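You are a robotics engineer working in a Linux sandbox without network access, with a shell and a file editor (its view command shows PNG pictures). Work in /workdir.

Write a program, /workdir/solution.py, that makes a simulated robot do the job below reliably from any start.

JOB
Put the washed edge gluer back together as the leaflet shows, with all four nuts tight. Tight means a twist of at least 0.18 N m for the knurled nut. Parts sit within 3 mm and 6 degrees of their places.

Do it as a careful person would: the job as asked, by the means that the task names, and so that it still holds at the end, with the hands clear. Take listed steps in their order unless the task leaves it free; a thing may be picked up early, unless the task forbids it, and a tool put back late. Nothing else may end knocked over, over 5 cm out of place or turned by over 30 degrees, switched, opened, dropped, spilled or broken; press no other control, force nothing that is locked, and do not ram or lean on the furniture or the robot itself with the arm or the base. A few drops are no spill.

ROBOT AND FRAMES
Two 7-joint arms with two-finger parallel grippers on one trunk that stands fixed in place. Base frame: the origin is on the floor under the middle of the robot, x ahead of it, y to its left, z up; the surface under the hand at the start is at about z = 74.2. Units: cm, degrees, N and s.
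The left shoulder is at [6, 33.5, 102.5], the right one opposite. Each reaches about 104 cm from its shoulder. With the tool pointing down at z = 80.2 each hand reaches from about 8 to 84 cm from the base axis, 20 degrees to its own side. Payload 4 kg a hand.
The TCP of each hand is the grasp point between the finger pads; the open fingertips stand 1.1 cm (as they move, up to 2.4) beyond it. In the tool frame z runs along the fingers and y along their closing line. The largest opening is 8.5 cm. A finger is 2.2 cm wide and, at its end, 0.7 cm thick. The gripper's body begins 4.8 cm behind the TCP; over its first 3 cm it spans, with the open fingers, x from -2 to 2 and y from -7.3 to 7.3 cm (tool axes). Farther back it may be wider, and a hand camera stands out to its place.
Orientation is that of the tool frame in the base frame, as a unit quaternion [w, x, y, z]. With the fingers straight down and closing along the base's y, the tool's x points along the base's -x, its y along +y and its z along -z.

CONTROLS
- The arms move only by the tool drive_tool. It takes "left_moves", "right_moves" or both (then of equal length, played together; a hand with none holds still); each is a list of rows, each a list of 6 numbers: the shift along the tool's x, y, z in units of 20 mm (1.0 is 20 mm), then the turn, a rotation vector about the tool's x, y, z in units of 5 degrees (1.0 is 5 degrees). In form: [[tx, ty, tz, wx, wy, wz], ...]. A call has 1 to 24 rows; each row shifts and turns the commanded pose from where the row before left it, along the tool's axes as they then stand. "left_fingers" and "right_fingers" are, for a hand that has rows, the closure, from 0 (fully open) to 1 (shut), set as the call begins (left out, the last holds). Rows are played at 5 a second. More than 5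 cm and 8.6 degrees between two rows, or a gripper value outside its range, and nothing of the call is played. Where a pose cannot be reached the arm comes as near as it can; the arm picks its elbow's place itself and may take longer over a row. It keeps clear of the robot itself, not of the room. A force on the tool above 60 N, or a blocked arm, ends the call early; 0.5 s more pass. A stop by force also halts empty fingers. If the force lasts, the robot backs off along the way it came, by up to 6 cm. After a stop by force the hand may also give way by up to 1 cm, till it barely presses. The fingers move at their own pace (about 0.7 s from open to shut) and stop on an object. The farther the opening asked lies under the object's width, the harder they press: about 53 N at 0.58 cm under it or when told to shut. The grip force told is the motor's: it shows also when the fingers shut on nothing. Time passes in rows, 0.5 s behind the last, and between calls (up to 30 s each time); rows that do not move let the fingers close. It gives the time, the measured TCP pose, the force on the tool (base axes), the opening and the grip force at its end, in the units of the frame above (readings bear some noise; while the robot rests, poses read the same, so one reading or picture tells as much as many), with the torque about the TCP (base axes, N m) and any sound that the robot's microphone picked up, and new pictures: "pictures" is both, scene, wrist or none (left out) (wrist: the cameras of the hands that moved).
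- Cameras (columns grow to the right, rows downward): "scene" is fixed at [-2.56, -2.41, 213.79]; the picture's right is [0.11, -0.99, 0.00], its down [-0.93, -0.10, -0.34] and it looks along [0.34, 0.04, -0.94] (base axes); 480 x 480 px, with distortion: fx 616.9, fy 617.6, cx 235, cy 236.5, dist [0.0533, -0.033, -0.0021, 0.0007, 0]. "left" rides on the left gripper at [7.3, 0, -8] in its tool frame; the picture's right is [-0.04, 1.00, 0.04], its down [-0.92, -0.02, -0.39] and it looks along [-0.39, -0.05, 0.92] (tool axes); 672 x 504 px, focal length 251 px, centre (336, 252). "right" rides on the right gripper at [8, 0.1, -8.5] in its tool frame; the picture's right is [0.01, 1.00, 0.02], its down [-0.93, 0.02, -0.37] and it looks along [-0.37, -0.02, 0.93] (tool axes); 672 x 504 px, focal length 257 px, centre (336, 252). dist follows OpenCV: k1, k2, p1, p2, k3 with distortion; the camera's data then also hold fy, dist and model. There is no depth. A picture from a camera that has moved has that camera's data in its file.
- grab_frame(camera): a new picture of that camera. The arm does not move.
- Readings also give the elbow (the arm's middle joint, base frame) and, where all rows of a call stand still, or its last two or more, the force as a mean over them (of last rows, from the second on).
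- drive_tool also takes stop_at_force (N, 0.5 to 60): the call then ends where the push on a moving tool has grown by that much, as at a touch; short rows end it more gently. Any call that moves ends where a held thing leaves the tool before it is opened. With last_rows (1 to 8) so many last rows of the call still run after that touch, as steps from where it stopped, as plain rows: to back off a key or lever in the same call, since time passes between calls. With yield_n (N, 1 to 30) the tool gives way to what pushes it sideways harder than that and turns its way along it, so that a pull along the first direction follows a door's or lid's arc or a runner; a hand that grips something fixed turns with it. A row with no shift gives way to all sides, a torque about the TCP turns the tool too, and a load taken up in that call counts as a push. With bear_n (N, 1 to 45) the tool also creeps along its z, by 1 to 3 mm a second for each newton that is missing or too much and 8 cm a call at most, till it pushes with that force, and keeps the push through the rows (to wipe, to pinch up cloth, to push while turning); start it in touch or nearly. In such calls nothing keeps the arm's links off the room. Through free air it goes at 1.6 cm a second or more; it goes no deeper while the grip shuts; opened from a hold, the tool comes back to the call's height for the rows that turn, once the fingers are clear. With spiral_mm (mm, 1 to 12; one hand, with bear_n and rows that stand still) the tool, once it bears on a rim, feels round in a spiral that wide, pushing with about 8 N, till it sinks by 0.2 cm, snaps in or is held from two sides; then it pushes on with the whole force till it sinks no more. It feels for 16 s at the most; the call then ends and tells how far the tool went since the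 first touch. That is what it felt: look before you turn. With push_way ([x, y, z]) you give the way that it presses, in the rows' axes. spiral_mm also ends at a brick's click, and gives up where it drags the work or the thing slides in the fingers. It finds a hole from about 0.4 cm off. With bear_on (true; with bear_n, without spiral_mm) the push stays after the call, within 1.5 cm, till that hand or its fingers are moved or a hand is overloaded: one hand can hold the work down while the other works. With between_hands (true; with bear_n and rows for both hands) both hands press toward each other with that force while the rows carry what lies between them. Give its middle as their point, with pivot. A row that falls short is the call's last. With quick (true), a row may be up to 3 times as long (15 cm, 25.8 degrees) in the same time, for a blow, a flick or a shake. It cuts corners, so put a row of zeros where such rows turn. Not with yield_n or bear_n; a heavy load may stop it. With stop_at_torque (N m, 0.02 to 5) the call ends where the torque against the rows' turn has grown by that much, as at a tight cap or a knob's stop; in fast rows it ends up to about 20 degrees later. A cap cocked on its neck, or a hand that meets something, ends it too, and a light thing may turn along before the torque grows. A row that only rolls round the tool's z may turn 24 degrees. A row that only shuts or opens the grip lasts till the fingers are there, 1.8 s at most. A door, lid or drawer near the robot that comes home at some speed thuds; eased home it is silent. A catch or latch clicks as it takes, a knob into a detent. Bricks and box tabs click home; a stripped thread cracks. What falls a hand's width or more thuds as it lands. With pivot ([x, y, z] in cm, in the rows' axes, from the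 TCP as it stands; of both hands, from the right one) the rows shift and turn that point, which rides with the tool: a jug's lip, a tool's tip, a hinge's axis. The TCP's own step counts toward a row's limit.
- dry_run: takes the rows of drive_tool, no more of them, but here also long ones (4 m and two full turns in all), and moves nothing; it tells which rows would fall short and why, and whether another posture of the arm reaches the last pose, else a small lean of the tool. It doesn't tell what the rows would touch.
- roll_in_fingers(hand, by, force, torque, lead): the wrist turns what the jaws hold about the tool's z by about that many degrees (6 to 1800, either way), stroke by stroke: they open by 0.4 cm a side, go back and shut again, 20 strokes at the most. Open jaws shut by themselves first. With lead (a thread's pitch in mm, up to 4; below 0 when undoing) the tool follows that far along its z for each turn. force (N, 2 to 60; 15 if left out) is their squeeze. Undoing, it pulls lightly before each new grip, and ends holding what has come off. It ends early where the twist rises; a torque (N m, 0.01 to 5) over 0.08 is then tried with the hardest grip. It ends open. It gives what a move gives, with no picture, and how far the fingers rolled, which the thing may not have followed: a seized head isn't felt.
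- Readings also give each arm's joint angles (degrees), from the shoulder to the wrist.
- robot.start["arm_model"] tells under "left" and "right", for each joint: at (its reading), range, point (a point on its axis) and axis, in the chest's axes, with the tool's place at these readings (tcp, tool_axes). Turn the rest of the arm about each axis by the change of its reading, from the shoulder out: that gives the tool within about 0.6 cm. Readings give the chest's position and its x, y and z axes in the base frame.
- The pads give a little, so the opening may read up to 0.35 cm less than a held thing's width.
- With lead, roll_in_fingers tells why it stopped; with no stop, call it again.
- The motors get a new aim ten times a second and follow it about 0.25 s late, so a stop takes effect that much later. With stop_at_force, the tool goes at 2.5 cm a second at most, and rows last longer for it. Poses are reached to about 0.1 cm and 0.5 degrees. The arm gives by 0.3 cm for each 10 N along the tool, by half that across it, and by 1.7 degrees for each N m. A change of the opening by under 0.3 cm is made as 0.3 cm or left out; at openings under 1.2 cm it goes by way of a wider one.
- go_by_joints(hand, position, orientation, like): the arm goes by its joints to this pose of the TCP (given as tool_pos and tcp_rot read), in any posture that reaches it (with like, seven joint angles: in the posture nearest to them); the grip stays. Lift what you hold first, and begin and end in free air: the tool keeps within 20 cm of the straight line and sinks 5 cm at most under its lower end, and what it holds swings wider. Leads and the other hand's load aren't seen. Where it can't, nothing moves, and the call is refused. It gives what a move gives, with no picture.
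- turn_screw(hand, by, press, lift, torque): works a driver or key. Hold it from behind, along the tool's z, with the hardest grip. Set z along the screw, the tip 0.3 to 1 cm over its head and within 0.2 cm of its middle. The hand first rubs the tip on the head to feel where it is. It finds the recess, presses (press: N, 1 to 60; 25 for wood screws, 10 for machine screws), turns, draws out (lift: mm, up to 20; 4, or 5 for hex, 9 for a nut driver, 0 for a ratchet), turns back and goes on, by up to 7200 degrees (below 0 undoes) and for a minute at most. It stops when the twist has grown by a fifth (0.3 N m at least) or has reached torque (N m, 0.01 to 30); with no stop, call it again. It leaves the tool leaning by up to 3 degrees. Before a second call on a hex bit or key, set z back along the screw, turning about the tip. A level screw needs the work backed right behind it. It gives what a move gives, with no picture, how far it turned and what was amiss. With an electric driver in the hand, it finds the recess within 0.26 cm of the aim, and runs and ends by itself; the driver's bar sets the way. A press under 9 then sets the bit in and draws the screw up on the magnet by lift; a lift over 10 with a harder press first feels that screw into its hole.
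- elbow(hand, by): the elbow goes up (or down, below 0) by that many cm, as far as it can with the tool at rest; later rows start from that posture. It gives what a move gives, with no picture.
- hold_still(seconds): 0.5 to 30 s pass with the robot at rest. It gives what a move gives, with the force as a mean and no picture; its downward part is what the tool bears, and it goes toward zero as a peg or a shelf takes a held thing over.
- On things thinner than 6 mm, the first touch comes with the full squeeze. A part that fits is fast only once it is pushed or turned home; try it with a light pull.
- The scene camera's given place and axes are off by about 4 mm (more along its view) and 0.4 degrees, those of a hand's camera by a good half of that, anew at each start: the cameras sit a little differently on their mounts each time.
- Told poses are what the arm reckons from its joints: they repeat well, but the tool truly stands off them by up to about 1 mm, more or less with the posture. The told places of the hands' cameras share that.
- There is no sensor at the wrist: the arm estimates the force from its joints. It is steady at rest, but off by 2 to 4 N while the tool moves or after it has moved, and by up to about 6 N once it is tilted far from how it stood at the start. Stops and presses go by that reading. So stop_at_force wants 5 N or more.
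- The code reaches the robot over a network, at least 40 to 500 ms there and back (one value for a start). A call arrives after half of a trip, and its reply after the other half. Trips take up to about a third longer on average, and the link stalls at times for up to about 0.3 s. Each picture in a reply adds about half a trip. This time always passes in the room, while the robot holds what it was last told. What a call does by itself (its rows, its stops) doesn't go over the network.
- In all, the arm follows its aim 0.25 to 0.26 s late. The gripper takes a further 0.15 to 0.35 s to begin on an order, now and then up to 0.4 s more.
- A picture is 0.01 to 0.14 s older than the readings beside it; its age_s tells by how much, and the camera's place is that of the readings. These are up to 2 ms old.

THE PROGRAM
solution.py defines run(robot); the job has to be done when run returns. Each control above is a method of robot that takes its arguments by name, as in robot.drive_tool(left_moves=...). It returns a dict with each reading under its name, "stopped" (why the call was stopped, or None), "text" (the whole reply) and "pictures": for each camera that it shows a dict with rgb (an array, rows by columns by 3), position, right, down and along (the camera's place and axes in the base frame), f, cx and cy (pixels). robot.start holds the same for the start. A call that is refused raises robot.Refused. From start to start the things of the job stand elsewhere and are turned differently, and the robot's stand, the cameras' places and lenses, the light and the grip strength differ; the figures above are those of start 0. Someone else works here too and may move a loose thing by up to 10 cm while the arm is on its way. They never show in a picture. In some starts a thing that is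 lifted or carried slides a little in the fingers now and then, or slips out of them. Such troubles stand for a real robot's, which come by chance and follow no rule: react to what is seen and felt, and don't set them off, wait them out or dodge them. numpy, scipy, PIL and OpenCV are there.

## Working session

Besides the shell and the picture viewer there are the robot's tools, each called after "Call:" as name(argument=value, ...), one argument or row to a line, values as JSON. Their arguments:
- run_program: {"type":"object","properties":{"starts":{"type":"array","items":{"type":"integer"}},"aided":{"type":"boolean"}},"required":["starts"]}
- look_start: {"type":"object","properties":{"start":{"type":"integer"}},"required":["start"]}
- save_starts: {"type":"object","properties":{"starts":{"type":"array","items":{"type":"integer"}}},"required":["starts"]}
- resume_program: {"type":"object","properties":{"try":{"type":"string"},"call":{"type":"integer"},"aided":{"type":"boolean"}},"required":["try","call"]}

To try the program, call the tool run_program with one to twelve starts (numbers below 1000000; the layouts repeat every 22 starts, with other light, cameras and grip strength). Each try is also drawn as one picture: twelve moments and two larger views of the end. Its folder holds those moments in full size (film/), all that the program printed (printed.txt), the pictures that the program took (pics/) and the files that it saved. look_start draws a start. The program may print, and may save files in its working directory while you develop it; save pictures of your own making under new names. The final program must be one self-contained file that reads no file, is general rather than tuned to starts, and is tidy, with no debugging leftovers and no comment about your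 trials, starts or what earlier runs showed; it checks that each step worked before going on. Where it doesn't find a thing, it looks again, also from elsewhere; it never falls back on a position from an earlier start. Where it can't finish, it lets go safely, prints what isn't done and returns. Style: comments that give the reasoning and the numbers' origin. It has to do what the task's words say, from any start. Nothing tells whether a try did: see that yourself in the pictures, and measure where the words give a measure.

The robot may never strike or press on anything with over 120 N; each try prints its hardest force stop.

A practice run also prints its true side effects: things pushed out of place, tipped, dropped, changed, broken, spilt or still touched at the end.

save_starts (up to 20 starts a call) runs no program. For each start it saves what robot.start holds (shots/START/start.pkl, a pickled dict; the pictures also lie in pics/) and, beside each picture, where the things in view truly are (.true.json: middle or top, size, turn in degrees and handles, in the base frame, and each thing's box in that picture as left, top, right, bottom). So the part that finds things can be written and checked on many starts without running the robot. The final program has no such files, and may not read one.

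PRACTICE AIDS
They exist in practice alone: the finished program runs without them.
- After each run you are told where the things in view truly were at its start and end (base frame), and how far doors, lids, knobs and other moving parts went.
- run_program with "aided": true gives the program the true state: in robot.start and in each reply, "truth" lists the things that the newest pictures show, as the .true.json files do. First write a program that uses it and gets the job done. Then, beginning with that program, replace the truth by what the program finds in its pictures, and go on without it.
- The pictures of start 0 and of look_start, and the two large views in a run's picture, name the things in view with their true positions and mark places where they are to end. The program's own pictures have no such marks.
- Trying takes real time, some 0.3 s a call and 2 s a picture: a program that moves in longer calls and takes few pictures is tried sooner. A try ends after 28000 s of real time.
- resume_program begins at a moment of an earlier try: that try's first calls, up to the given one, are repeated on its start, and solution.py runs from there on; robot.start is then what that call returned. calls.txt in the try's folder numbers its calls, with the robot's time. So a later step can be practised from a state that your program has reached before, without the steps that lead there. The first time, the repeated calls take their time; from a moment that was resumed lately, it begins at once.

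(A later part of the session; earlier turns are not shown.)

Call:
run_program(
  starts=[3,5,6,7,8,9,12,13,14,15],
  aided=true,
)

```text
start 3: the program ran to its end; ended at 1697 s after 456 calls; force stops 0; side effects: none; picture: runs/015_start3/film.png
truly, at the start (base frame, cm): gluer frame middle [57.4, 2.1, 79.6], turned -99.0 degrees; glue pan middle [41.3, 24.4, 75.9], turned -84.0 degrees; glue roller middle [50.2, 36.8, 76.7], turned -72.0 degrees; pressure roller middle [68.0, 18.8, 76.2], turned 136.0 degrees; bearing block middle [38.6, -11.4, 76.2], turned -40.0 degrees; bearing cap middle [62.6, 32.3, 75.2], turned -163.0 degrees; bearing block middle [48.1, -32.6, 76.2], turned 153.0 degrees; bearing cap middle [39.8, -2.4, 75.2], turned 11.0 degrees; glue wiper middle [42.7, -25.0, 75.3], turned -105.0 degrees; feed table middle [39.3, 11.9, 74.9], turned 170.0 degrees; delivery table middle [52.8, -22.5, 74.9], turned 66.0 degrees; side guide middle [56.1, -33.2, 75.4], turned 47.0 degrees; knurled nut middle [77.1, 7.3, 75.1], turned 60.0 degrees; knurled nut middle [67.3, -22.6, 75.1], turned -145.0 degrees; knurled nut middle [66.8, -30.3, 75.1], turned -119.0 degrees; knurled nut middle [46.3, -17.6, 75.1], turned -42.0 degrees
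truly, at the end (base frame, cm): gluer frame middle [57.3, 2.0, 79.6], turned -100.0 degrees; glue pan middle [57.3, 1.9, 77.2], turned -100.0 degrees; glue roller middle [57.2, 1.2, 79.3], turned -100.0 degrees; pressure roller middle [57.4, 1.9, 82.7], turned -100.0 degrees; bearing block middle [58.3, 7.8, 81.0], turned -100.0 degrees; bearing cap middle [56.4, -3.9, 83.4], turned 79.0 degrees; bearing block middle [56.4, -3.8, 81.0], turned -100.0 degrees; bearing cap middle [58.3, 7.8, 83.4], turned -100.0 degrees; glue wiper middle [60.2, 1.5, 79.6], turned -100.0 degrees; feed table middle [51.6, 2.9, 80.9], turned -100.0 degrees; delivery table middle [63.4, 1.0, 80.9], turned -100.0 degrees; side guide middle [50.6, 4.9, 82.1], turned -100.0 degrees; knurled nut middle [60.7, 7.4, 84.6], turned -76.0 degrees; knurled nut middle [58.7, -4.3, 84.6], turned -158.0 degrees; knurled nut middle [53.9, -3.4, 84.6], turned -43.0 degrees; knurled nut middle [55.9, 8.2, 84.6], turned 164.0 degrees
c220 the fingers missed the knurled nut

start 5: the program ran to its end; ended at 663 s after 255 calls; force stops 0; side effects: none; picture: runs/015_start5/film.png
truly, at the start (base frame, cm): gluer frame middle [56.9, 3.4, 79.3], turned -83.0 degrees; glue pan middle [38.4, -5.9, 75.7], turned 83.0 degrees; glue roller middle [40.3, 43.5, 76.4], turned -170.0 degrees; pressure roller middle [69.0, 32.0, 75.6], turned 87.0 degrees; bearing block middle [70.7, -11.8, 76.0], turned 6.0 degrees; bearing cap middle [69.1, -28.3, 74.9], turned 44.0 degrees; bearing block middle [70.1, -18.4, 76.0], turned 96.0 degrees; bearing cap middle [61.4, 37.1, 74.9], turned -108.0 degrees; glue wiper middle [38.5, 20.1, 75.0], turned 176.0 degrees; feed table middle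 [64.2, -37.2, 74.6], turned -146.0 degrees; delivery table middle [59.6, -11.2, 74.6], turned 98.0 degrees; side guide middle [48.6, -28.7, 75.1], turned 70.0 degrees; knurled nut middle [36.2, 13.1, 74.8], turned 120.0 degrees; knurled nut middle [53.7, 15.4, 74.8], turned 121.0 degrees; knurled nut middle [36.5, 5.5, 74.8], turned -27.0 degrees; knurled nut middle [42.5, -18.9, 74.8], turned -100.0 degrees
truly, at the end (base frame, cm): gluer frame middle [56.9, 3.4, 79.3], turned -83.0 degrees; glue pan middle [56.9, 3.4, 77.0], turned 97.0 degrees; glue roller middle [57.0, 2.7, 79.0], turned -83.0 degrees; pressure roller middle [69.0, 32.0, 75.6], turned 87.0 degrees; bearing block middle [70.7, -11.8, 76.0], turned 6.0 degrees; bearing cap middle [69.1, -28.3, 74.9], turned 44.0 degrees; bearing block middle [70.1, -18.4, 76.0], turned 96.0 degrees; bearing cap middle [61.4, 37.1, 74.9], turned -108.0 degrees; glue wiper middle [38.5, 20.1, 75.0], turned 176.0 degrees; feed table middle [64.2, -37.2, 74.6], turned -146.0 degrees; delivery table middle [59.6, -11.2, 74.6], turned 98.0 degrees; side guide middle [48.6, -28.7, 75.1], turned 70.0 degrees; knurled nut middle [36.2, 13.1, 74.8], turned 120.0 degrees; knurled nut middle [53.7, 15.4, 74.8], turned 121.0 degrees; knurled nut middle [36.5, 5.5, 74.8], turned -27.0 degrees; knurled nut middle [42.5, -18.9, 74.8], turned -100.0 degrees
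c87 the glue wiper lies the other way round
c111 the glue wiper lies the other way round
c135 the glue wiper lies the other way round
c159 the glue wiper lies the other way round
c183 the glue wiper lies the other way round
c207 the glue wiper lies the other way round
c231 the glue wiper lies the other way round
c255 the glue wiper lies the other way round
t
    raise Trouble(f"the {part.kind.name} could not be fitted")
<run_path>.Trouble: the glue wiper could not be fitted

start 6: the program ran to its end; ended at 1905 s after 426 calls; force stops 0; side effects: none; picture: runs/015_start6/film.png
truly, at the start (base frame, cm): gluer frame middle [58.1, -8.7, 79.3], turned -110.0 degrees; glue pan middle [38.7, 18.3, 75.4], turned -168.0 degrees; glue roller middle [50.1, 12.4, 76.2], turned 113.0 degrees; pressure roller middle [64.8, 20.3, 77.2], turned 95.0 degrees; bearing block middle [61.0, -26.7, 75.8], turned 18.0 degrees; bearing cap middle [48.0, -37.4, 74.7], turned 138.0 degrees; bearing block middle [48.5, -22.6, 75.8], turned -30.0 degrees; bearing cap middle [66.2, -37.9, 74.7], turned -80.0 degrees; glue wiper middle [51.9, 35.2, 74.8], turned -36.0 degrees; feed table middle [41.1, -17.8, 74.4], turned -80.0 degrees; delivery table middle [37.2, -36.2, 74.4], turned -155.0 degrees; side guide middle [32.8, -23.3, 74.9], turned 24.0 degrees; knurled nut middle [40.3, 2.3, 74.6], turned -1.0 degrees; knurled nut middle [38.0, 5.7, 74.6], turned -7.0 degrees; knurled nut middle [33.3, -5.6, 74.6], turned -90.0 degrees; knurled nut middle [38.1, -28.1, 74.6], turned 137.0 degrees
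truly, at the end (base frame, cm): gluer frame middle [58.1, -8.7, 79.3], turned -110.0 degrees; glue pan middle [58.0, -8.7, 76.8], turned -111.0 degrees; glue roller middle [57.8, -9.4, 78.9], turned -110.0 degrees; pressure roller middle [58.0, -8.7, 82.5], turned 70.0 degrees; bearing block middle [55.9, -14.5, 80.7], turned -110.0 degrees; bearing cap middle [55.9, -14.5, 83.2], turned -110.0 degrees; bearing block middle [60.1, -3.0, 80.7], turned 70.0 degrees; bearing cap middle [60.1, -2.9, 83.2], turned 70.0 degrees; glue wiper middle [60.9, -9.8, 79.2], turned -110.0 degrees; feed table middle [52.4, -6.6, 80.6], turned -111.0 degrees; delivery table middle [64.1, -11.0, 80.6], turned -110.0 degrees; side guide middle [51.8, -4.4, 81.8], turned -110.0 degrees; knurled nut middle [53.6, -13.6, 84.4], turned 161.0 degrees; knurled nut middle [58.3, -15.4, 84.4], turned -159.0 degrees; knurled nut middle [57.8, -2.1, 84.4], turned 131.0 degrees; knurled nut middle [62.6, -3.9, 84.4], turned -14.0 degrees
c385 stopped (right hand): the held thing left the tool; the commanded pose

start 7: the program ran to its end; ended at 2479 s after 712 calls; force stops 0; side effects: none; picture: runs/015_start7/film.png
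truly, at the start (base frame, cm): gluer frame middle [59.6, 3.4, 78.3], turned 15.0 degrees; glue pan middle [47.4, 18.2, 74.6], turned 175.0 degrees; glue roller middle [74.5, 38.9, 75.4], turned -177.0 degrees; pressure roller middle [71.0, 25.5, 74.5], turned -72.0 degrees; bearing block middle [57.2, -34.2, 74.9], turned 52.0 degrees; bearing cap middle [64.6, -18.0, 73.8], turned 53.0 degrees; bearing block middle [67.4, -28.6, 74.9], turned -60.0 degrees; bearing cap middle [57.3, 18.2, 73.8], turned 118.0 degrees; glue wiper middle [49.8, -27.7, 73.9], turned -118.0 degrees; feed table middle [42.5, -18.2, 73.5], turned 14.0 degrees; delivery table middle [42.8, 7.9, 73.5], turned -96.0 degrees; side guide middle [51.2, -12.9, 74.0], turned 50.0 degrees; knurled nut middle [77.9, -17.7, 73.7], turned 25.0 degrees; knurled nut middle [54.9, -26.0, 73.7], turned -5.0 degrees; knurled nut middle [49.0, 30.9, 73.7], turned -28.0 degrees; knurled nut middle [73.8, -11.1, 73.7], turned -151.0 degrees
truly, at the end (base frame, cm): gluer frame middle [59.6, 3.4, 78.3], turned 15.0 degrees; glue pan middle [59.6, 3.3, 75.9], turned 15.0 degrees; glue roller middle [60.3, 3.6, 78.0], turned 15.0 degrees; pressure roller middle [59.7, 3.4, 81.5], turned -165.0 degrees; bearing block middle [65.5, 4.9, 79.8], turned -165.0 degrees; bearing cap middle [53.8, 1.9, 82.2], turned 15.0 degrees; bearing block middle [53.8, 1.8, 79.8], turned 15.0 degrees; bearing cap middle [65.5, 4.9, 82.2], turned -165.0 degrees; glue wiper middle [58.9, 6.3, 78.3], turned 15.0 degrees; feed table middle [61.2, -2.3, 79.7], turned 15.0 degrees; delivery table middle [58.1, 9.5, 79.7], turned 15.0 degrees; side guide middle [59.8, -4.1, 80.9], turned 15.0 degrees; knurled nut middle [64.8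, 7.3, 83.5], turned -138.0 degrees; knurled nut middle [66.1, 2.5, 83.5], turned -161.0 degrees; knurled nut middle [54.4, -0.6, 83.5], turned -59.0 degrees; knurled nut middle [53.1, 4.2, 83.5], turned 101.0 degrees
truly, parts that move: small blank side panel turns from 180 (shut) to 0 (open) degrees: -0 at the start, -0 to -0 on the way, -0 at the end
c113 the bearing block did not come up
c143 the bearing block did not come up
c429 stopped in row 4 (right hand): the held thing left the tool; the comma
c578 stopped (right hand): the held thing left the tool; the commanded pose
c671 stopped (right hand): the held thing left the tool; the commanded pose

start 8: the program ran to its end; ended at 1855 s after 428 calls; force stops 0; side effects: none; picture: runs/015_start8/film.png
truly, at the start (base frame, cm): gluer frame middle [58.6, 3.3, 78.8], turned -69.0 degrees; glue pan middle [41.6, 1.2, 75.2], turned 37.0 degrees; glue roller middle [49.2, 21.5, 76.0], turned 111.0 degrees; pressure roller middle [72.6, 25.0, 75.1], turned 91.0 degrees; bearing block middle [65.5, -15.2, 75.5], turned -147.0 degrees; bearing cap middle [37.5, 23.1, 74.4], turned -122.0 degrees; bearing block middle [73.8, -4.0, 75.5], turned 97.0 degrees; bearing cap middle [55.7, -31.1, 74.4], turned -170.0 degrees; glue wiper middle [56.1, -14.3, 74.5], turned -172.0 degrees; feed table middle [43.8, -14.7, 74.2], turned 44.0 degrees; delivery table middle [71.5, -27.5, 74.2], turned 26.0 degrees; side guide middle [74.8, 4.2, 74.6], turned 55.0 degrees; knurled nut middle [52.9, -22.3, 74.4], turned 38.0 degrees; knurled nut middle [40.4, 13.7, 74.4], turned -27.0 degrees; knurled nut middle [39.6, -6.4, 74.4], turned 63.0 degrees; knurled nut middle [41.6, -23.9, 74.4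], turned 2.0 degrees
truly, at the end (base frame, cm): gluer frame middle [58.6, 3.3, 78.8], turned -69.0 degrees; glue pan middle [58.6, 3.3, 76.5], turned 111.0 degrees; glue roller middle [58.8, 2.7, 78.5], turned -69.0 degrees; pressure roller middle [58.6, 3.3, 81.9], turned 111.0 degrees; bearing block middle [60.7, -2.1, 80.2], turned 111.0 degrees; bearing cap middle [56.5, 8.7, 82.6], turned 111.0 degrees; bearing block middle [56.5, 8.8, 80.2], turned 111.0 degrees; bearing cap middle [60.6, -2.1, 82.6], turned -69.0 degrees; glue wiper middle [61.2, 4.4, 78.8], turned -69.0 degrees; feed table middle [53.2, 1.2, 80.1], turned -68.0 degrees; delivery table middle [64.2, 5.5, 80.1], turned -69.0 degrees; side guide middle [51.4, 2.5, 81.3], turned 111.0 degrees; knurled nut middle [58.7, 9.6, 83.8], turned -20.0 degrees; knurled nut middle [54.2, 7.9, 83.8], turned 104.0 degrees; knurled nut middle [62.9, -1.3, 83.8], turned 20.0 degrees; knurled nut middle [58.4, -3.0, 83.8], turned -20.0 degrees
c157 the fingers missed the pressure roller

start 9: the program ran to its end; ended at 1916 s after 437 calls; force stops 0; side effects: none; picture: runs/015_start9/film.png
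truly, at the start (base frame, cm): gluer frame middle [59.7, -3.0, 78.4], turned 118.0 degrees; glue pan middle [45.7, 26.1, 74.6], turned -97.0 degrees; glue roller middle [58.0, 22.7, 75.8], turned -172.0 degrees; pressure roller middle [68.5, 19.8, 74.5], turned -72.0 degrees; bearing block middle [41.5, -13.7, 74.9], turned -63.0 degrees; bearing cap middle [35.3, 13.5, 73.8], turned 137.0 degrees; bearing block middle [66.3, -24.0, 74.9], turned -31.0 degrees; bearing cap middle [49.5, -33.3, 73.8], turned -170.0 degrees; glue wiper middle [42.1, -40.5, 73.9], turned -121.0 degrees; feed table middle [36.2, -1.2, 73.6], turned -170.0 degrees; delivery table middle [42.5, -23.7, 73.6], turned -100.0 degrees; side guide middle [52.2, -21.6, 74.0], turned -124.0 degrees; knurled nut middle [74.9, -15.5, 73.7], turned 11.0 degrees; knurled nut middle [39.1, -8.8, 73.7], turned -32.0 degrees; knurled nut middle [34.6, 22.6, 73.7], turned -126.0 degrees; knurled nut middle [33.9, -10.0, 73.7], turned 92.0 degrees
truly, at the end (base frame, cm): gluer frame middle [59.6, -3.0, 78.4], turned 118.0 degrees; glue pan middle [59.7, -3.0, 75.9], turned -62.0 degrees; glue roller middle [59.3, -2.3, 78.0], turned 118.0 degrees; pressure roller middle [59.7, -3.0, 81.5], turned -62.0 degrees; bearing block middle [56.9, 2.3, 79.8], turned -62.0 degrees; bearing cap middle [56.9, 2.3, 82.2], turned -62.0 degrees; bearing block middle [62.5, -8.3, 79.8], turned -62.0 degrees; bearing cap middle [62.5, -8.3, 82.2], turned -62.0 degrees; glue wiper middle [57.0, -4.3, 78.3], turned 118.0 degrees; feed table middle [64.9, -0.2, 79.7], turned 118.0 degrees; delivery table middle [54.1, -6.0, 79.7], turned 118.0 degrees; side guide middle [66.9, -1.2, 80.9], turned -62.0 degrees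; knurled nut middle [54.6, 1.1, 83.5], turned -175.0 degrees; knurled nut middle [60.3, -9.5, 83.5], turned -165.0 degrees; knurled nut middle [59.0, 3.5, 83.5], turned -68.0 degrees; knurled nut middle [64.6, -7.1, 83.5], turned 51.0 degrees

start 12: the program ran to its end; ended at 1829 s after 426 calls; force stops 0; side effects: none; picture: runs/015_start12/film.png
truly, at the start (base frame, cm): gluer frame middle [58.7, -1.0, 80.2], turned 92.0 degrees; glue pan middle [37.3, 15.7, 76.3], turned 84.0 degrees; glue roller middle [58.8, 21.8, 77.6], turned -172.0 degrees; pressure roller middle [54.4, 32.0, 76.2], turned 85.0 degrees; bearing block middle [71.4, -17.7, 76.6], turned -81.0 degrees; bearing cap middle [46.4, 18.1, 75.5], turned 151.0 degrees; bearing block middle [67.9, -35.2, 76.6], turned 50.0 degrees; bearing cap middle [46.9, -38.1, 75.5], turned 4.0 degrees; glue wiper middle [45.7, 32.0, 75.6], turned 55.0 degrees; feed table middle [41.7, -9.6, 75.2], turned 140.0 degrees; delivery table middle [47.8, -21.3, 75.2], turned 63.0 degrees; side guide middle [61.1, -24.9, 75.7], turned -150.0 degrees; knurled nut middle [52.8, -15.3, 75.4], turned 49.0 degrees; knurled nut middle [58.7, -32.3, 75.4], turned -160.0 degrees; knurled nut middle [37.6, 6.1, 75.4], turned -24.0 degrees; knurled nut middle [43.2, -1.8, 75.4], turned -84.0 degrees
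truly, at the end (base frame, cm): gluer frame middle [58.8, -1.0, 80.2], turned 92.0 degrees; glue pan middle [58.8, -1.1, 77.7], turned 92.0 degrees; glue roller middle [58.8, -0.3, 79.9], turned 92.0 degrees; pressure roller middle [58.8, -1.0, 83.5], turned 92.0 degrees; bearing block middle [58.6, 5.3, 81.7], turned -88.0 degrees; bearing cap middle [58.6, 5.3, 84.2], turned -88.0 degrees; bearing block middle [59.0, -7.3, 81.7], turned 92.0 degrees; bearing cap middle [59.0, -7.2, 84.2], turned 92.0 degrees; glue wiper middle [55.7, -1.2, 80.2], turned 92.0 degrees; feed table middle [64.9, -0.8, 81.6], turned 92.0 degrees; delivery table middle [52.3, -1.2, 81.6], turned 92.0 degrees; side guide middle [66.4, -2.7, 82.9], turned -88.0 degrees; knurled nut middle [61.6, -7.2, 85.5], turned 157.0 degrees; knurled nut middle [56.4, -7.4, 85.5], turned -31.0 degrees; knurled nut middle [61.2, 5.3, 85.5], turned 110.0 degrees; knurled nut middle [56.0, 5.2, 85.5], turned -98.0 degrees
truly, parts that move: small blank side panel turns from 180 (shut) to 0 (open) degrees: -0 at the start, -0 to -0 on the way, -0 at the end
c225 the knurled nut did not come up

start 13: the program ran to its end; ended at 1897 s after 432 calls; force stops 0; side effects: none; picture: runs/015_start13/film.png
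truly, at the start (base frame, cm): gluer frame middle [51.4, -0.9, 78.2], turned -101.0 degrees; glue pan middle [46.2, 19.6, 74.6], turned 97.0 degrees; glue roller middle [65.6, 19.2, 76.3], turned -101.0 degrees; pressure roller middle [75.0, 8.6, 74.5], turned 34.0 degrees; bearing block middle [68.5, -6.1, 74.9], turned -81.0 degrees; bearing cap middle [75.5, 0.1, 73.8], turned 7.0 degrees; bearing block middle [70.8, -13.6, 74.9], turned 163.0 degrees; bearing cap middle [60.6, -30.9, 73.8], turned 162.0 degrees; glue wiper middle [65.5, -29.2, 73.9], turned -122.0 degrees; feed table middle [51.6, -26.4, 73.6], turned -100.0 degrees; delivery table middle [47.2, -37.9, 73.6], turned 79.0 degrees; side guide middle [43.3, -31.1, 74.0], turned -120.0 degrees; knurled nut middle [55.1, -19.5, 73.7], turned 124.0 degrees; knurled nut middle [54.5, 22.3, 73.7], turned -50.0 degrees; knurled nut middle [77.9, -21.7, 73.7], turned 82.0 degrees; knurled nut middle [57.5, -43.2, 73.7], turned 81.0 degrees
truly, at the end (base frame, cm): gluer frame middle [51.4, -0.9, 78.2], turned -101.0 degrees; glue pan middle [51.3, -0.9, 75.9], turned 79.0 degrees; glue roller middle [51.2, -1.6, 77.9], turned -101.0 degrees; pressure roller middle [51.3, -0.9, 81.3], turned 79.0 degrees; bearing block middle [50.2, -6.6, 79.6], turned 79.0 degrees; bearing cap middle [50.2, -6.6, 82.0], turned 78.0 degrees; bearing block middle [52.5, 4.9, 79.6], turned -101.0 degrees; bearing cap middle [52.5, 4.8, 82.0], turned -101.0 degrees; glue wiper middle [54.2, -1.4, 78.2], turned -101.0 degrees; feed table middle [45.8, 0.3, 79.5], turned -101.0 degrees; delivery table middle [57.4, -2.0, 79.5], turned -101.0 degrees; side guide middle [44.9, 2.2, 80.7], turned 79.0 degrees; knurled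 nut middle [47.9, -6.1, 83.2], turned -98.0 degrees; knurled nut middle [54.9, 4.4, 83.2], turned -39.0 degrees; knurled nut middle [52.6, -7.1, 83.2], turned -66.0 degrees; knurled nut middle [50.1, 5.3, 83.2], turned -55.0 degrees

start 14: the program ran to its end; ended at 841 s after 270 calls; force stops 0; side effects: none; picture: runs/015_start14/film.png
truly, at the start (base frame, cm): gluer frame middle [61.2, -4.9, 78.2], turned -85.0 degrees; glue pan middle [57.0, 19.5, 74.6], turned 103.0 degrees; glue roller middle [65.5, 22.4, 76.3], turned -102.0 degrees; pressure roller middle [48.5, 33.6, 74.5], turned -33.0 degrees; bearing block middle [55.2, -32.6, 74.9], turned 134.0 degrees; bearing cap middle [44.9, -32.5, 73.9], turned 162.0 degrees; bearing block middle [62.0, -46.5, 74.9], turned 44.0 degrees; bearing cap middle [38.7, -1.0, 73.9], turned 162.0 degrees; glue wiper middle [58.2, 8.8, 73.9], turned 161.0 degrees; feed table middle [40.9, -16.4, 73.6], turned 133.0 degrees; delivery table middle [37.3, -34.0, 73.6], turned -93.0 degrees; side guide middle [50.8, -16.3, 74.0], turned 87.0 degrees; knurled nut middle [65.4, -21.4, 73.8], turned 168.0 degrees; knurled nut middle [70.8, -15.4, 73.8], turned -21.0 degrees; knurled nut middle [47.1, -8.0, 73.8], turned -15.0 degrees; knurled nut middle [37.9, -26.6, 73.8], turned -69.0 degrees
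truly, at the end (base frame, cm): gluer frame middle [61.2, -4.9, 78.2], turned -85.0 degrees; glue pan middle [61.2, -4.9, 75.9], turned 95.0 degrees; glue roller middle [61.3, -5.6, 77.9], turned -85.0 degrees; pressure roller middle [48.5, 33.6, 74.5], turned -33.0 degrees; bearing cap middle [44.9, -32.5, 73.9], turned 162.0 degrees; bearing cap middle [38.7, -1.0, 73.9], turned 162.0 degrees; glue wiper middle [58.2, 8.8, 73.9], turned 161.0 degrees; feed table middle [40.9, -16.4, 73.6], turned 133.0 degrees; delivery table middle [37.3, -34.0, 73.6], turned -93.0 degrees; side guide middle [50.8, -16.3, 74.0], turned 87.0 degrees; knurled nut middle [70.8, -15.4, 73.8], turned -21.0 degrees; knurled nut middle [47.1, -8.0, 73.8], turned -15.0 degrees; knurled nut middle [37.9, -26.6, 73.8], turned -69.0 degrees; roller rest middle [68.9, 22.4, 74.9], turned -102.0 degrees; leaflet middle [86.5, -3.1, 85.8], turned -93.0 degrees; glue applicator middle [66.3, 36.4, 80.5], turned -95.0 degrees
c88 the glue wiper lies the other way round
c114 the glue wiper lies the other way round
c140 the glue wiper lies the other way round
c166 the glue wiper lies the other way round
c192 the glue wiper lies the other way round
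c218 the glue wiper lies the other way round
c244 the glue wiper lies the other way round
c270 the glue wiper lies the other way round
t
    raise Trouble(f"the {part.kind.name} could not be fitted")
<run_path>.Trouble: the glue wiper could not be fitted

start 15: the program ran to its end; ended at 2148 s after 629 calls; force stops 0; side effects: gluer feed is still touched; picture: runs/015_start15/film.png
truly, at the start (base frame, cm): gluer frame middle [57.6, 8.4, 78.1], turned -92.0 degrees; glue pan middle [35.2, 20.0, 74.4], turned -176.0 degrees; glue roller middle [38.5, 31.6, 75.2], turned -13.0 degrees; pressure roller middle [60.2, 27.4, 76.1], turned -89.0 degrees; bearing block middle [36.7, 6.4, 74.7], turned 96.0 degrees; bearing cap middle [57.9, -27.9, 73.7], turned -34.0 degrees; bearing block middle [58.8, -13.3, 74.7], turned -51.0 degrees; bearing cap middle [40.8, 13.8, 73.7], turned -85.0 degrees; glue wiper middle [72.9, -9.6, 73.8], turned -61.0 degrees; feed table middle [36.6, -6.2, 73.4], turned -91.0 degrees; delivery table middle [43.7, -18.8, 73.4], turned -158.0 degrees; side guide middle [66.5, 24.4, 73.9], turned -160.0 degrees; knurled nut middle [47.6, -8.7, 73.6], turned -105.0 degrees; knurled nut middle [40.0, -34.4, 73.6], turned 4.0 degrees; knurled nut middle [65.7, -8.1, 73.6], turned 68.0 degrees; knurled nut middle [76.6, -28.1, 73.6], turned 179.0 degrees
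truly, at the end (base frame, cm): gluer frame middle [57.6, 8.4, 78.1], turned -92.0 degrees; glue pan middle [57.6, 8.4, 75.7], turned 88.0 degrees; glue roller middle [57.6, 7.7, 77.8], turned -92.0 degrees; pressure roller middle [57.7, 8.5, 81.2], turned -92.0 degrees; bearing block middle [57.9, 14.3, 79.5], turned -92.0 degrees; bearing cap middle [57.4, 2.5, 81.9], turned 88.0 degrees; bearing block middle [57.5, 2.5, 79.5], turned 88.0 degrees; bearing cap middle [57.9, 14.4, 81.9], turned 88.0 degrees; glue wiper middle [60.5, 8.4, 78.1], turned -92.0 degrees; feed table middle [54.5, -16.8, 97.0], turned -176.0 degrees; delivery table middle [63.8, 8.2, 79.4], turned -92.0 degrees; side guide middle [66.5, 24.4, 73.9], turned -160.0 degrees; knurled nut middle [59.9, 2.5, 83.1], turned -179.0 degrees; knurled nut middle [55.0, 2.6, 83.1], turned -66.0 degrees; knurled nut middle [60.3, 14.2, 83.1], turned -165.0 degrees; knurled nut middle [55.4, 14.4, 83.1], turned 61.0 degrees
c112 the glue wiper does not sit right
c134 the glue wiper does not go into its seat
c213 the bearing block did not come up
c553 the feed table did not come up
c586 stopped in row 4 (left hand): the held thing left the tool; the comman
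c619 it found no way there; nothing moved
c621 it found no way there; nothing moved
c623 it found no way there; nothing moved
c625 it found no way there; nothing moved
c627 it found no way there; nothing moved
c629 it found no way there; nothing moved
t
    raise Trouble(f"the {part.kind.name} could not be fitted")
<run_path>.Trouble: the feed table could not be fitted
```

```bash
cd /workdir; sed -n '/^c8[0-9].*plan glue wiper/,+9p' runs/015_start5/log.txt | cut -c1-150; echo; sed -n '/^c8[0-9].*plan glue wiper/,+9p' runs/015_start14/log.txt | cut -c1-150; echo; sed -n '/^c54[0-9].*plan feed/,/^c621/p' runs/015_start15/log.txt | grep -v checkpoint| cut -c1-170
```

```text
c83 222s plan glue wiper 67.70 left <[3.83 -0.00 2.64] yaw 180.0 tilt 180.0> 
c87 235s take glue wiper left moved [0.03 0.26] like 0.96 vs truth [0.05 0.01 0.02] yaw 176 tilt 0 #13
c87 235s  way_round [181 197]
c87 235s TROUBLE the glue wiper lies the other way round
c88 237s --- checkpoint, real 302 s
c94 244s found glue wiper 0.97 <[38.53 19.84 75.02] yaw 175.8 tilt 0.0> vs truth [0.05 0.02 0.02] yaw 176 tilt 0
c106 281s  way_round [768 881 759 946 325 359 408 360]
c106 281s inspect glue wiper 0.98 <[38.49 19.84 74.97] yaw 175.8 tilt 0.1> vs truth [0.01 0.02 -0.03] yaw 176 tilt 0 #14
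c106 281s plan glue wiper 67.79 left <[3.83 -0.00 2.64] yaw 180.0 tilt 180.0> 
c111 296s take glue wiper left moved [0.02 0.20] like 0.95 vs truth [0.03 0.03 0.02] yaw 176 tilt 0 #15

c83 242s plan glue wiper 73.57 right <[-3.78 0.00 2.63] yaw 0.0 tilt 180.0> 
c88 259s take glue wiper right moved [0.06 0.32] like 0.96 vs truth [0.00 0.02 0.10] yaw 161 tilt 0 #13
c88 259s  way_round [186 197]
c88 259s TROUBLE the glue wiper lies the other way round
c89 262s --- checkpoint, real 324 s
c96 279s found glue wiper 0.98 <[58.07 8.55 74.00] yaw 161.1 tilt 0.0> vs truth [-0.04 0.00 0.10] yaw 161 tilt 0
c108 321s  way_round [722 874 773 896 388 390 409 384]
c108 321s inspect glue wiper 0.98 <[58.06 8.54 73.95] yaw 161.1 tilt 0.0> vs truth [-0.06 -0.00 0.05] yaw 161 tilt 0 #14
c108 321s plan glue wiper 73.58 right <[-3.78 0.00 2.63] yaw 0.0 tilt 180.0> 
c114 342s take glue wiper right moved [0.06 0.40] like 0.96 vs truth [0.00 0.02 0.10] yaw 161 tilt 0 #15

c544 1924s plan feed table 3.68 left <[-0.00 -0.75 1.84] yaw 90.0 tilt 180.0> 
c548 1930s take feed table left moved [0.03 0.01] like 0.97 vs truth [0.06 0.00 0.02] yaw -91 tilt 0 #109
c548 1930s  way_round [152 120]
c550 1935s  down [-0.04 -0.01 0.12]
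c551 1938s  width 5.25 5.22 64.80
c552 1938s  held kept [-0.02 0.00 0.05] 0.17 [0.91 0.86 0.77] like 0.95 w 0.03 vs truth [0.04 0.00 -0.03] yaw -91 tilt 0 #110
c553 1940s    ! drive_tool stopped in row 8 (left hand): the held thing left the tool; the commanded pose is now the measured one
c553 1940s TROUBLE the feed table did not come up
c562 1957s found feed table 0.97 <[38.82 -11.06 73.42] yaw -39.6 tilt 0.0> vs truth [0.02 -0.06 0.02] yaw -40 tilt 0
c574 2003s  way_round [702 660 660 820]
c574 2003s inspect feed table 0.97 <[38.82 -11.05 73.37] yaw -39.6 tilt 0.2> vs truth [0.02 -0.05 -0.03] yaw -40 tilt 0 #111
c574 2003s plan feed table 6.14 left <[-0.00 -0.75 1.84] yaw 90.0 tilt 180.0> 
c580 2026s take feed table left moved [0.02 0.01] like 0.98 vs truth [0.02 -0.03 0.02] yaw -40 tilt 0 #112
c580 2026s  way_round [153 120]
c582 2031s  down [-0.11 -0.01 0.05]
c583 2033s  width 5.25 5.22 64.60
c584 2033s  held kept [-0.01 -0.02 0.06] 0.15 [0.93 0.88 0.78] like 0.95 w 0.03 vs truth [-0.00 -0.03 -0.04] yaw -40 tilt 0 #113
c585 2036s  lifted [-1.40 0.50 -3.70]
c586 2037s    ! drive_tool stopped in row 4 (left hand): the held thing left the tool; the commanded pose is now the measured one
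c586 2037s TROUBLE stopped in row 4 (left hand): the held thing left the tool; the commanded pose is now the measured one
c595 2055s found feed table 0.97 <[54.54 -16.89 73.42] yaw -175.9 tilt 180.0> vs truth [0.04 0.01 0.02] yaw -176 tilt 180
c607 2104s  way_round [682 645 645 811]
c607 2104s inspect feed table 0.96 <[54.57 -16.89 73.35] yaw -175.9 tilt 179.9> vs truth [0.07 0.01 -0.05] yaw -176 tilt 180 #114
c607 2104s plan feed table 94.57 right <[0.36 0.00 -1.78] yaw 0.0 tilt 36.0> [DETOUR <[40.00 1.00 75.66] yaw -50.0 tilt 90.0>]
c612 2129s take feed table right moved [0.11 0.04] like 0.96 vs truth [-0.03 -0.01 0.02] yaw -176 tilt 180 #115
c612 2129s  way_round [166 135]
c614 2133s  down [-0.02 0.06 0.01]
c615 2135s  width 7.07 7.09 64.60
c616 2135s  held kept [0.01 0.01 0.11] 0.48 [0.88 0.83 0.73] like 0.86 w -0.02 vs truth [0.03 -0.00 -0.08] yaw -176 tilt 180 #116
c617 2138s  lifted [-0.30 -0.70 -1.20]
c619 2141s TROUBLE it found no way there; nothing moved
c621 2142s TROUBLE it found no way there; nothing moved
```

```bash
cd /workdir && grep -E "plan|left the tool|inspect|tumbled" runs/015_start7/log.txt | grep -v TROUBLE | sed -n '4,60p' | sed -E 's/<\[[^>]*> \[DETOUR/D/; s/the held thing left.*//; s/(plan.*(left|right)) <.*/\1/' | cut -c1-135
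```

```text
c104 279s plan bearing block 4.18 right
c113 303s    ! drive_tool stopped in row 8 (right hand): 
c133 362s inspect bearing block 0.96 <[66.97 -26.75 73.88] yaw -130.7 tilt 90.0> vs truth [-0.03 -0.05 -0.02] yaw -124 tilt 90 #21
c133 362s plan bearing block 93.90 right D <[43.00 -5.00 74.96] yaw -36.4 tilt 180.0>]
c143 390s    ! drive_tool stopped in row 8 (right hand): 
c163 449s inspect bearing block 0.95 <[67.30 -27.05 73.89] yaw -70.3 tilt 89.6> vs truth [0.00 -0.05 -0.01] yaw -38 tilt 90 #24
c163 449s plan bearing block 93.63 right D <[43.00 -2.00 74.96] yaw 129.9 tilt 180.0>]
c198 554s inspect bearing block 0.93 <[43.06 -1.97 74.87] yaw 129.7 tilt 179.3> vs truth [-0.04 -0.07 -0.03] #27
c198 554s plan bearing block 3.06 left
c221 610s plan bearing block 31.57 right
c243 658s plan pressure roller 14.20 left
c264 706s plan bearing cap 4.41 right
c339 895s inspect bearing cap 0.93 <[57.29 18.21 73.81] yaw -62.2 tilt 0.8> vs truth [-0.01 0.01 0.01] #52
c339 895s plan bearing cap 4.05 left
c360 940s plan knurled nut 2.88 left
c389 1153s plan knurled nut 13.46 right
c419 1373s plan knurled nut 44.05 right D <[43.00 1.00 73.77] yaw 42.2 tilt 0.0>]
c429 1406s    ! drive_tool stopped in row 4 (right hand): 
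c449 1473s inspect knurled nut 0.96 <[78.36 -15.30 73.76] yaw -24.0 tilt 0.5> vs truth [-0.04 0.00 0.06] #73
c449 1473s plan knurled nut 49.38 right D <[43.00 1.00 73.77] yaw -51.0 tilt 0.0>]
c485 1589s inspect knurled nut 0.96 <[43.07 1.04 73.77] yaw 104.3 tilt 0.8> vs truth [-0.03 -0.06 0.07] #76
c485 1589s plan knurled nut 0.39 left
c515 1812s plan knurled nut 12.13 right
c545 2039s plan delivery table 3.54 left
c566 2091s plan feed table 2.82 right
c578 2117s    ! go_by_joints stopped (right hand): 
c597 2180s inspect feed table 0.92 <[59.05 -10.96 73.52] yaw 108.3 tilt 0.2> vs truth [-0.05 -0.06 0.02] yaw 108 tilt 0 #97
c597 2180s plan feed table 1.39 right D <[43.00 1.00 73.58] yaw -92.8 tilt 0.0>]
c633 2285s inspect feed table 0.96 <[42.87 0.97 73.53] yaw -92.7 tilt 0.1> vs truth [-0.03 -0.03 0.03] yaw -93 tilt 0 #100
c633 2285s plan feed table 5.53 left
c659 2360s plan side guide 3.87 right
c671 2383s    ! go_by_joints stopped (right hand): 
c690 2429s inspect side guide 0.98 <[51.46 -12.89 74.01] yaw 48.6 tilt 179.6> vs truth [-0.04 0.01 0.01] #111
c690 2429s plan side guide 3.86 right
```

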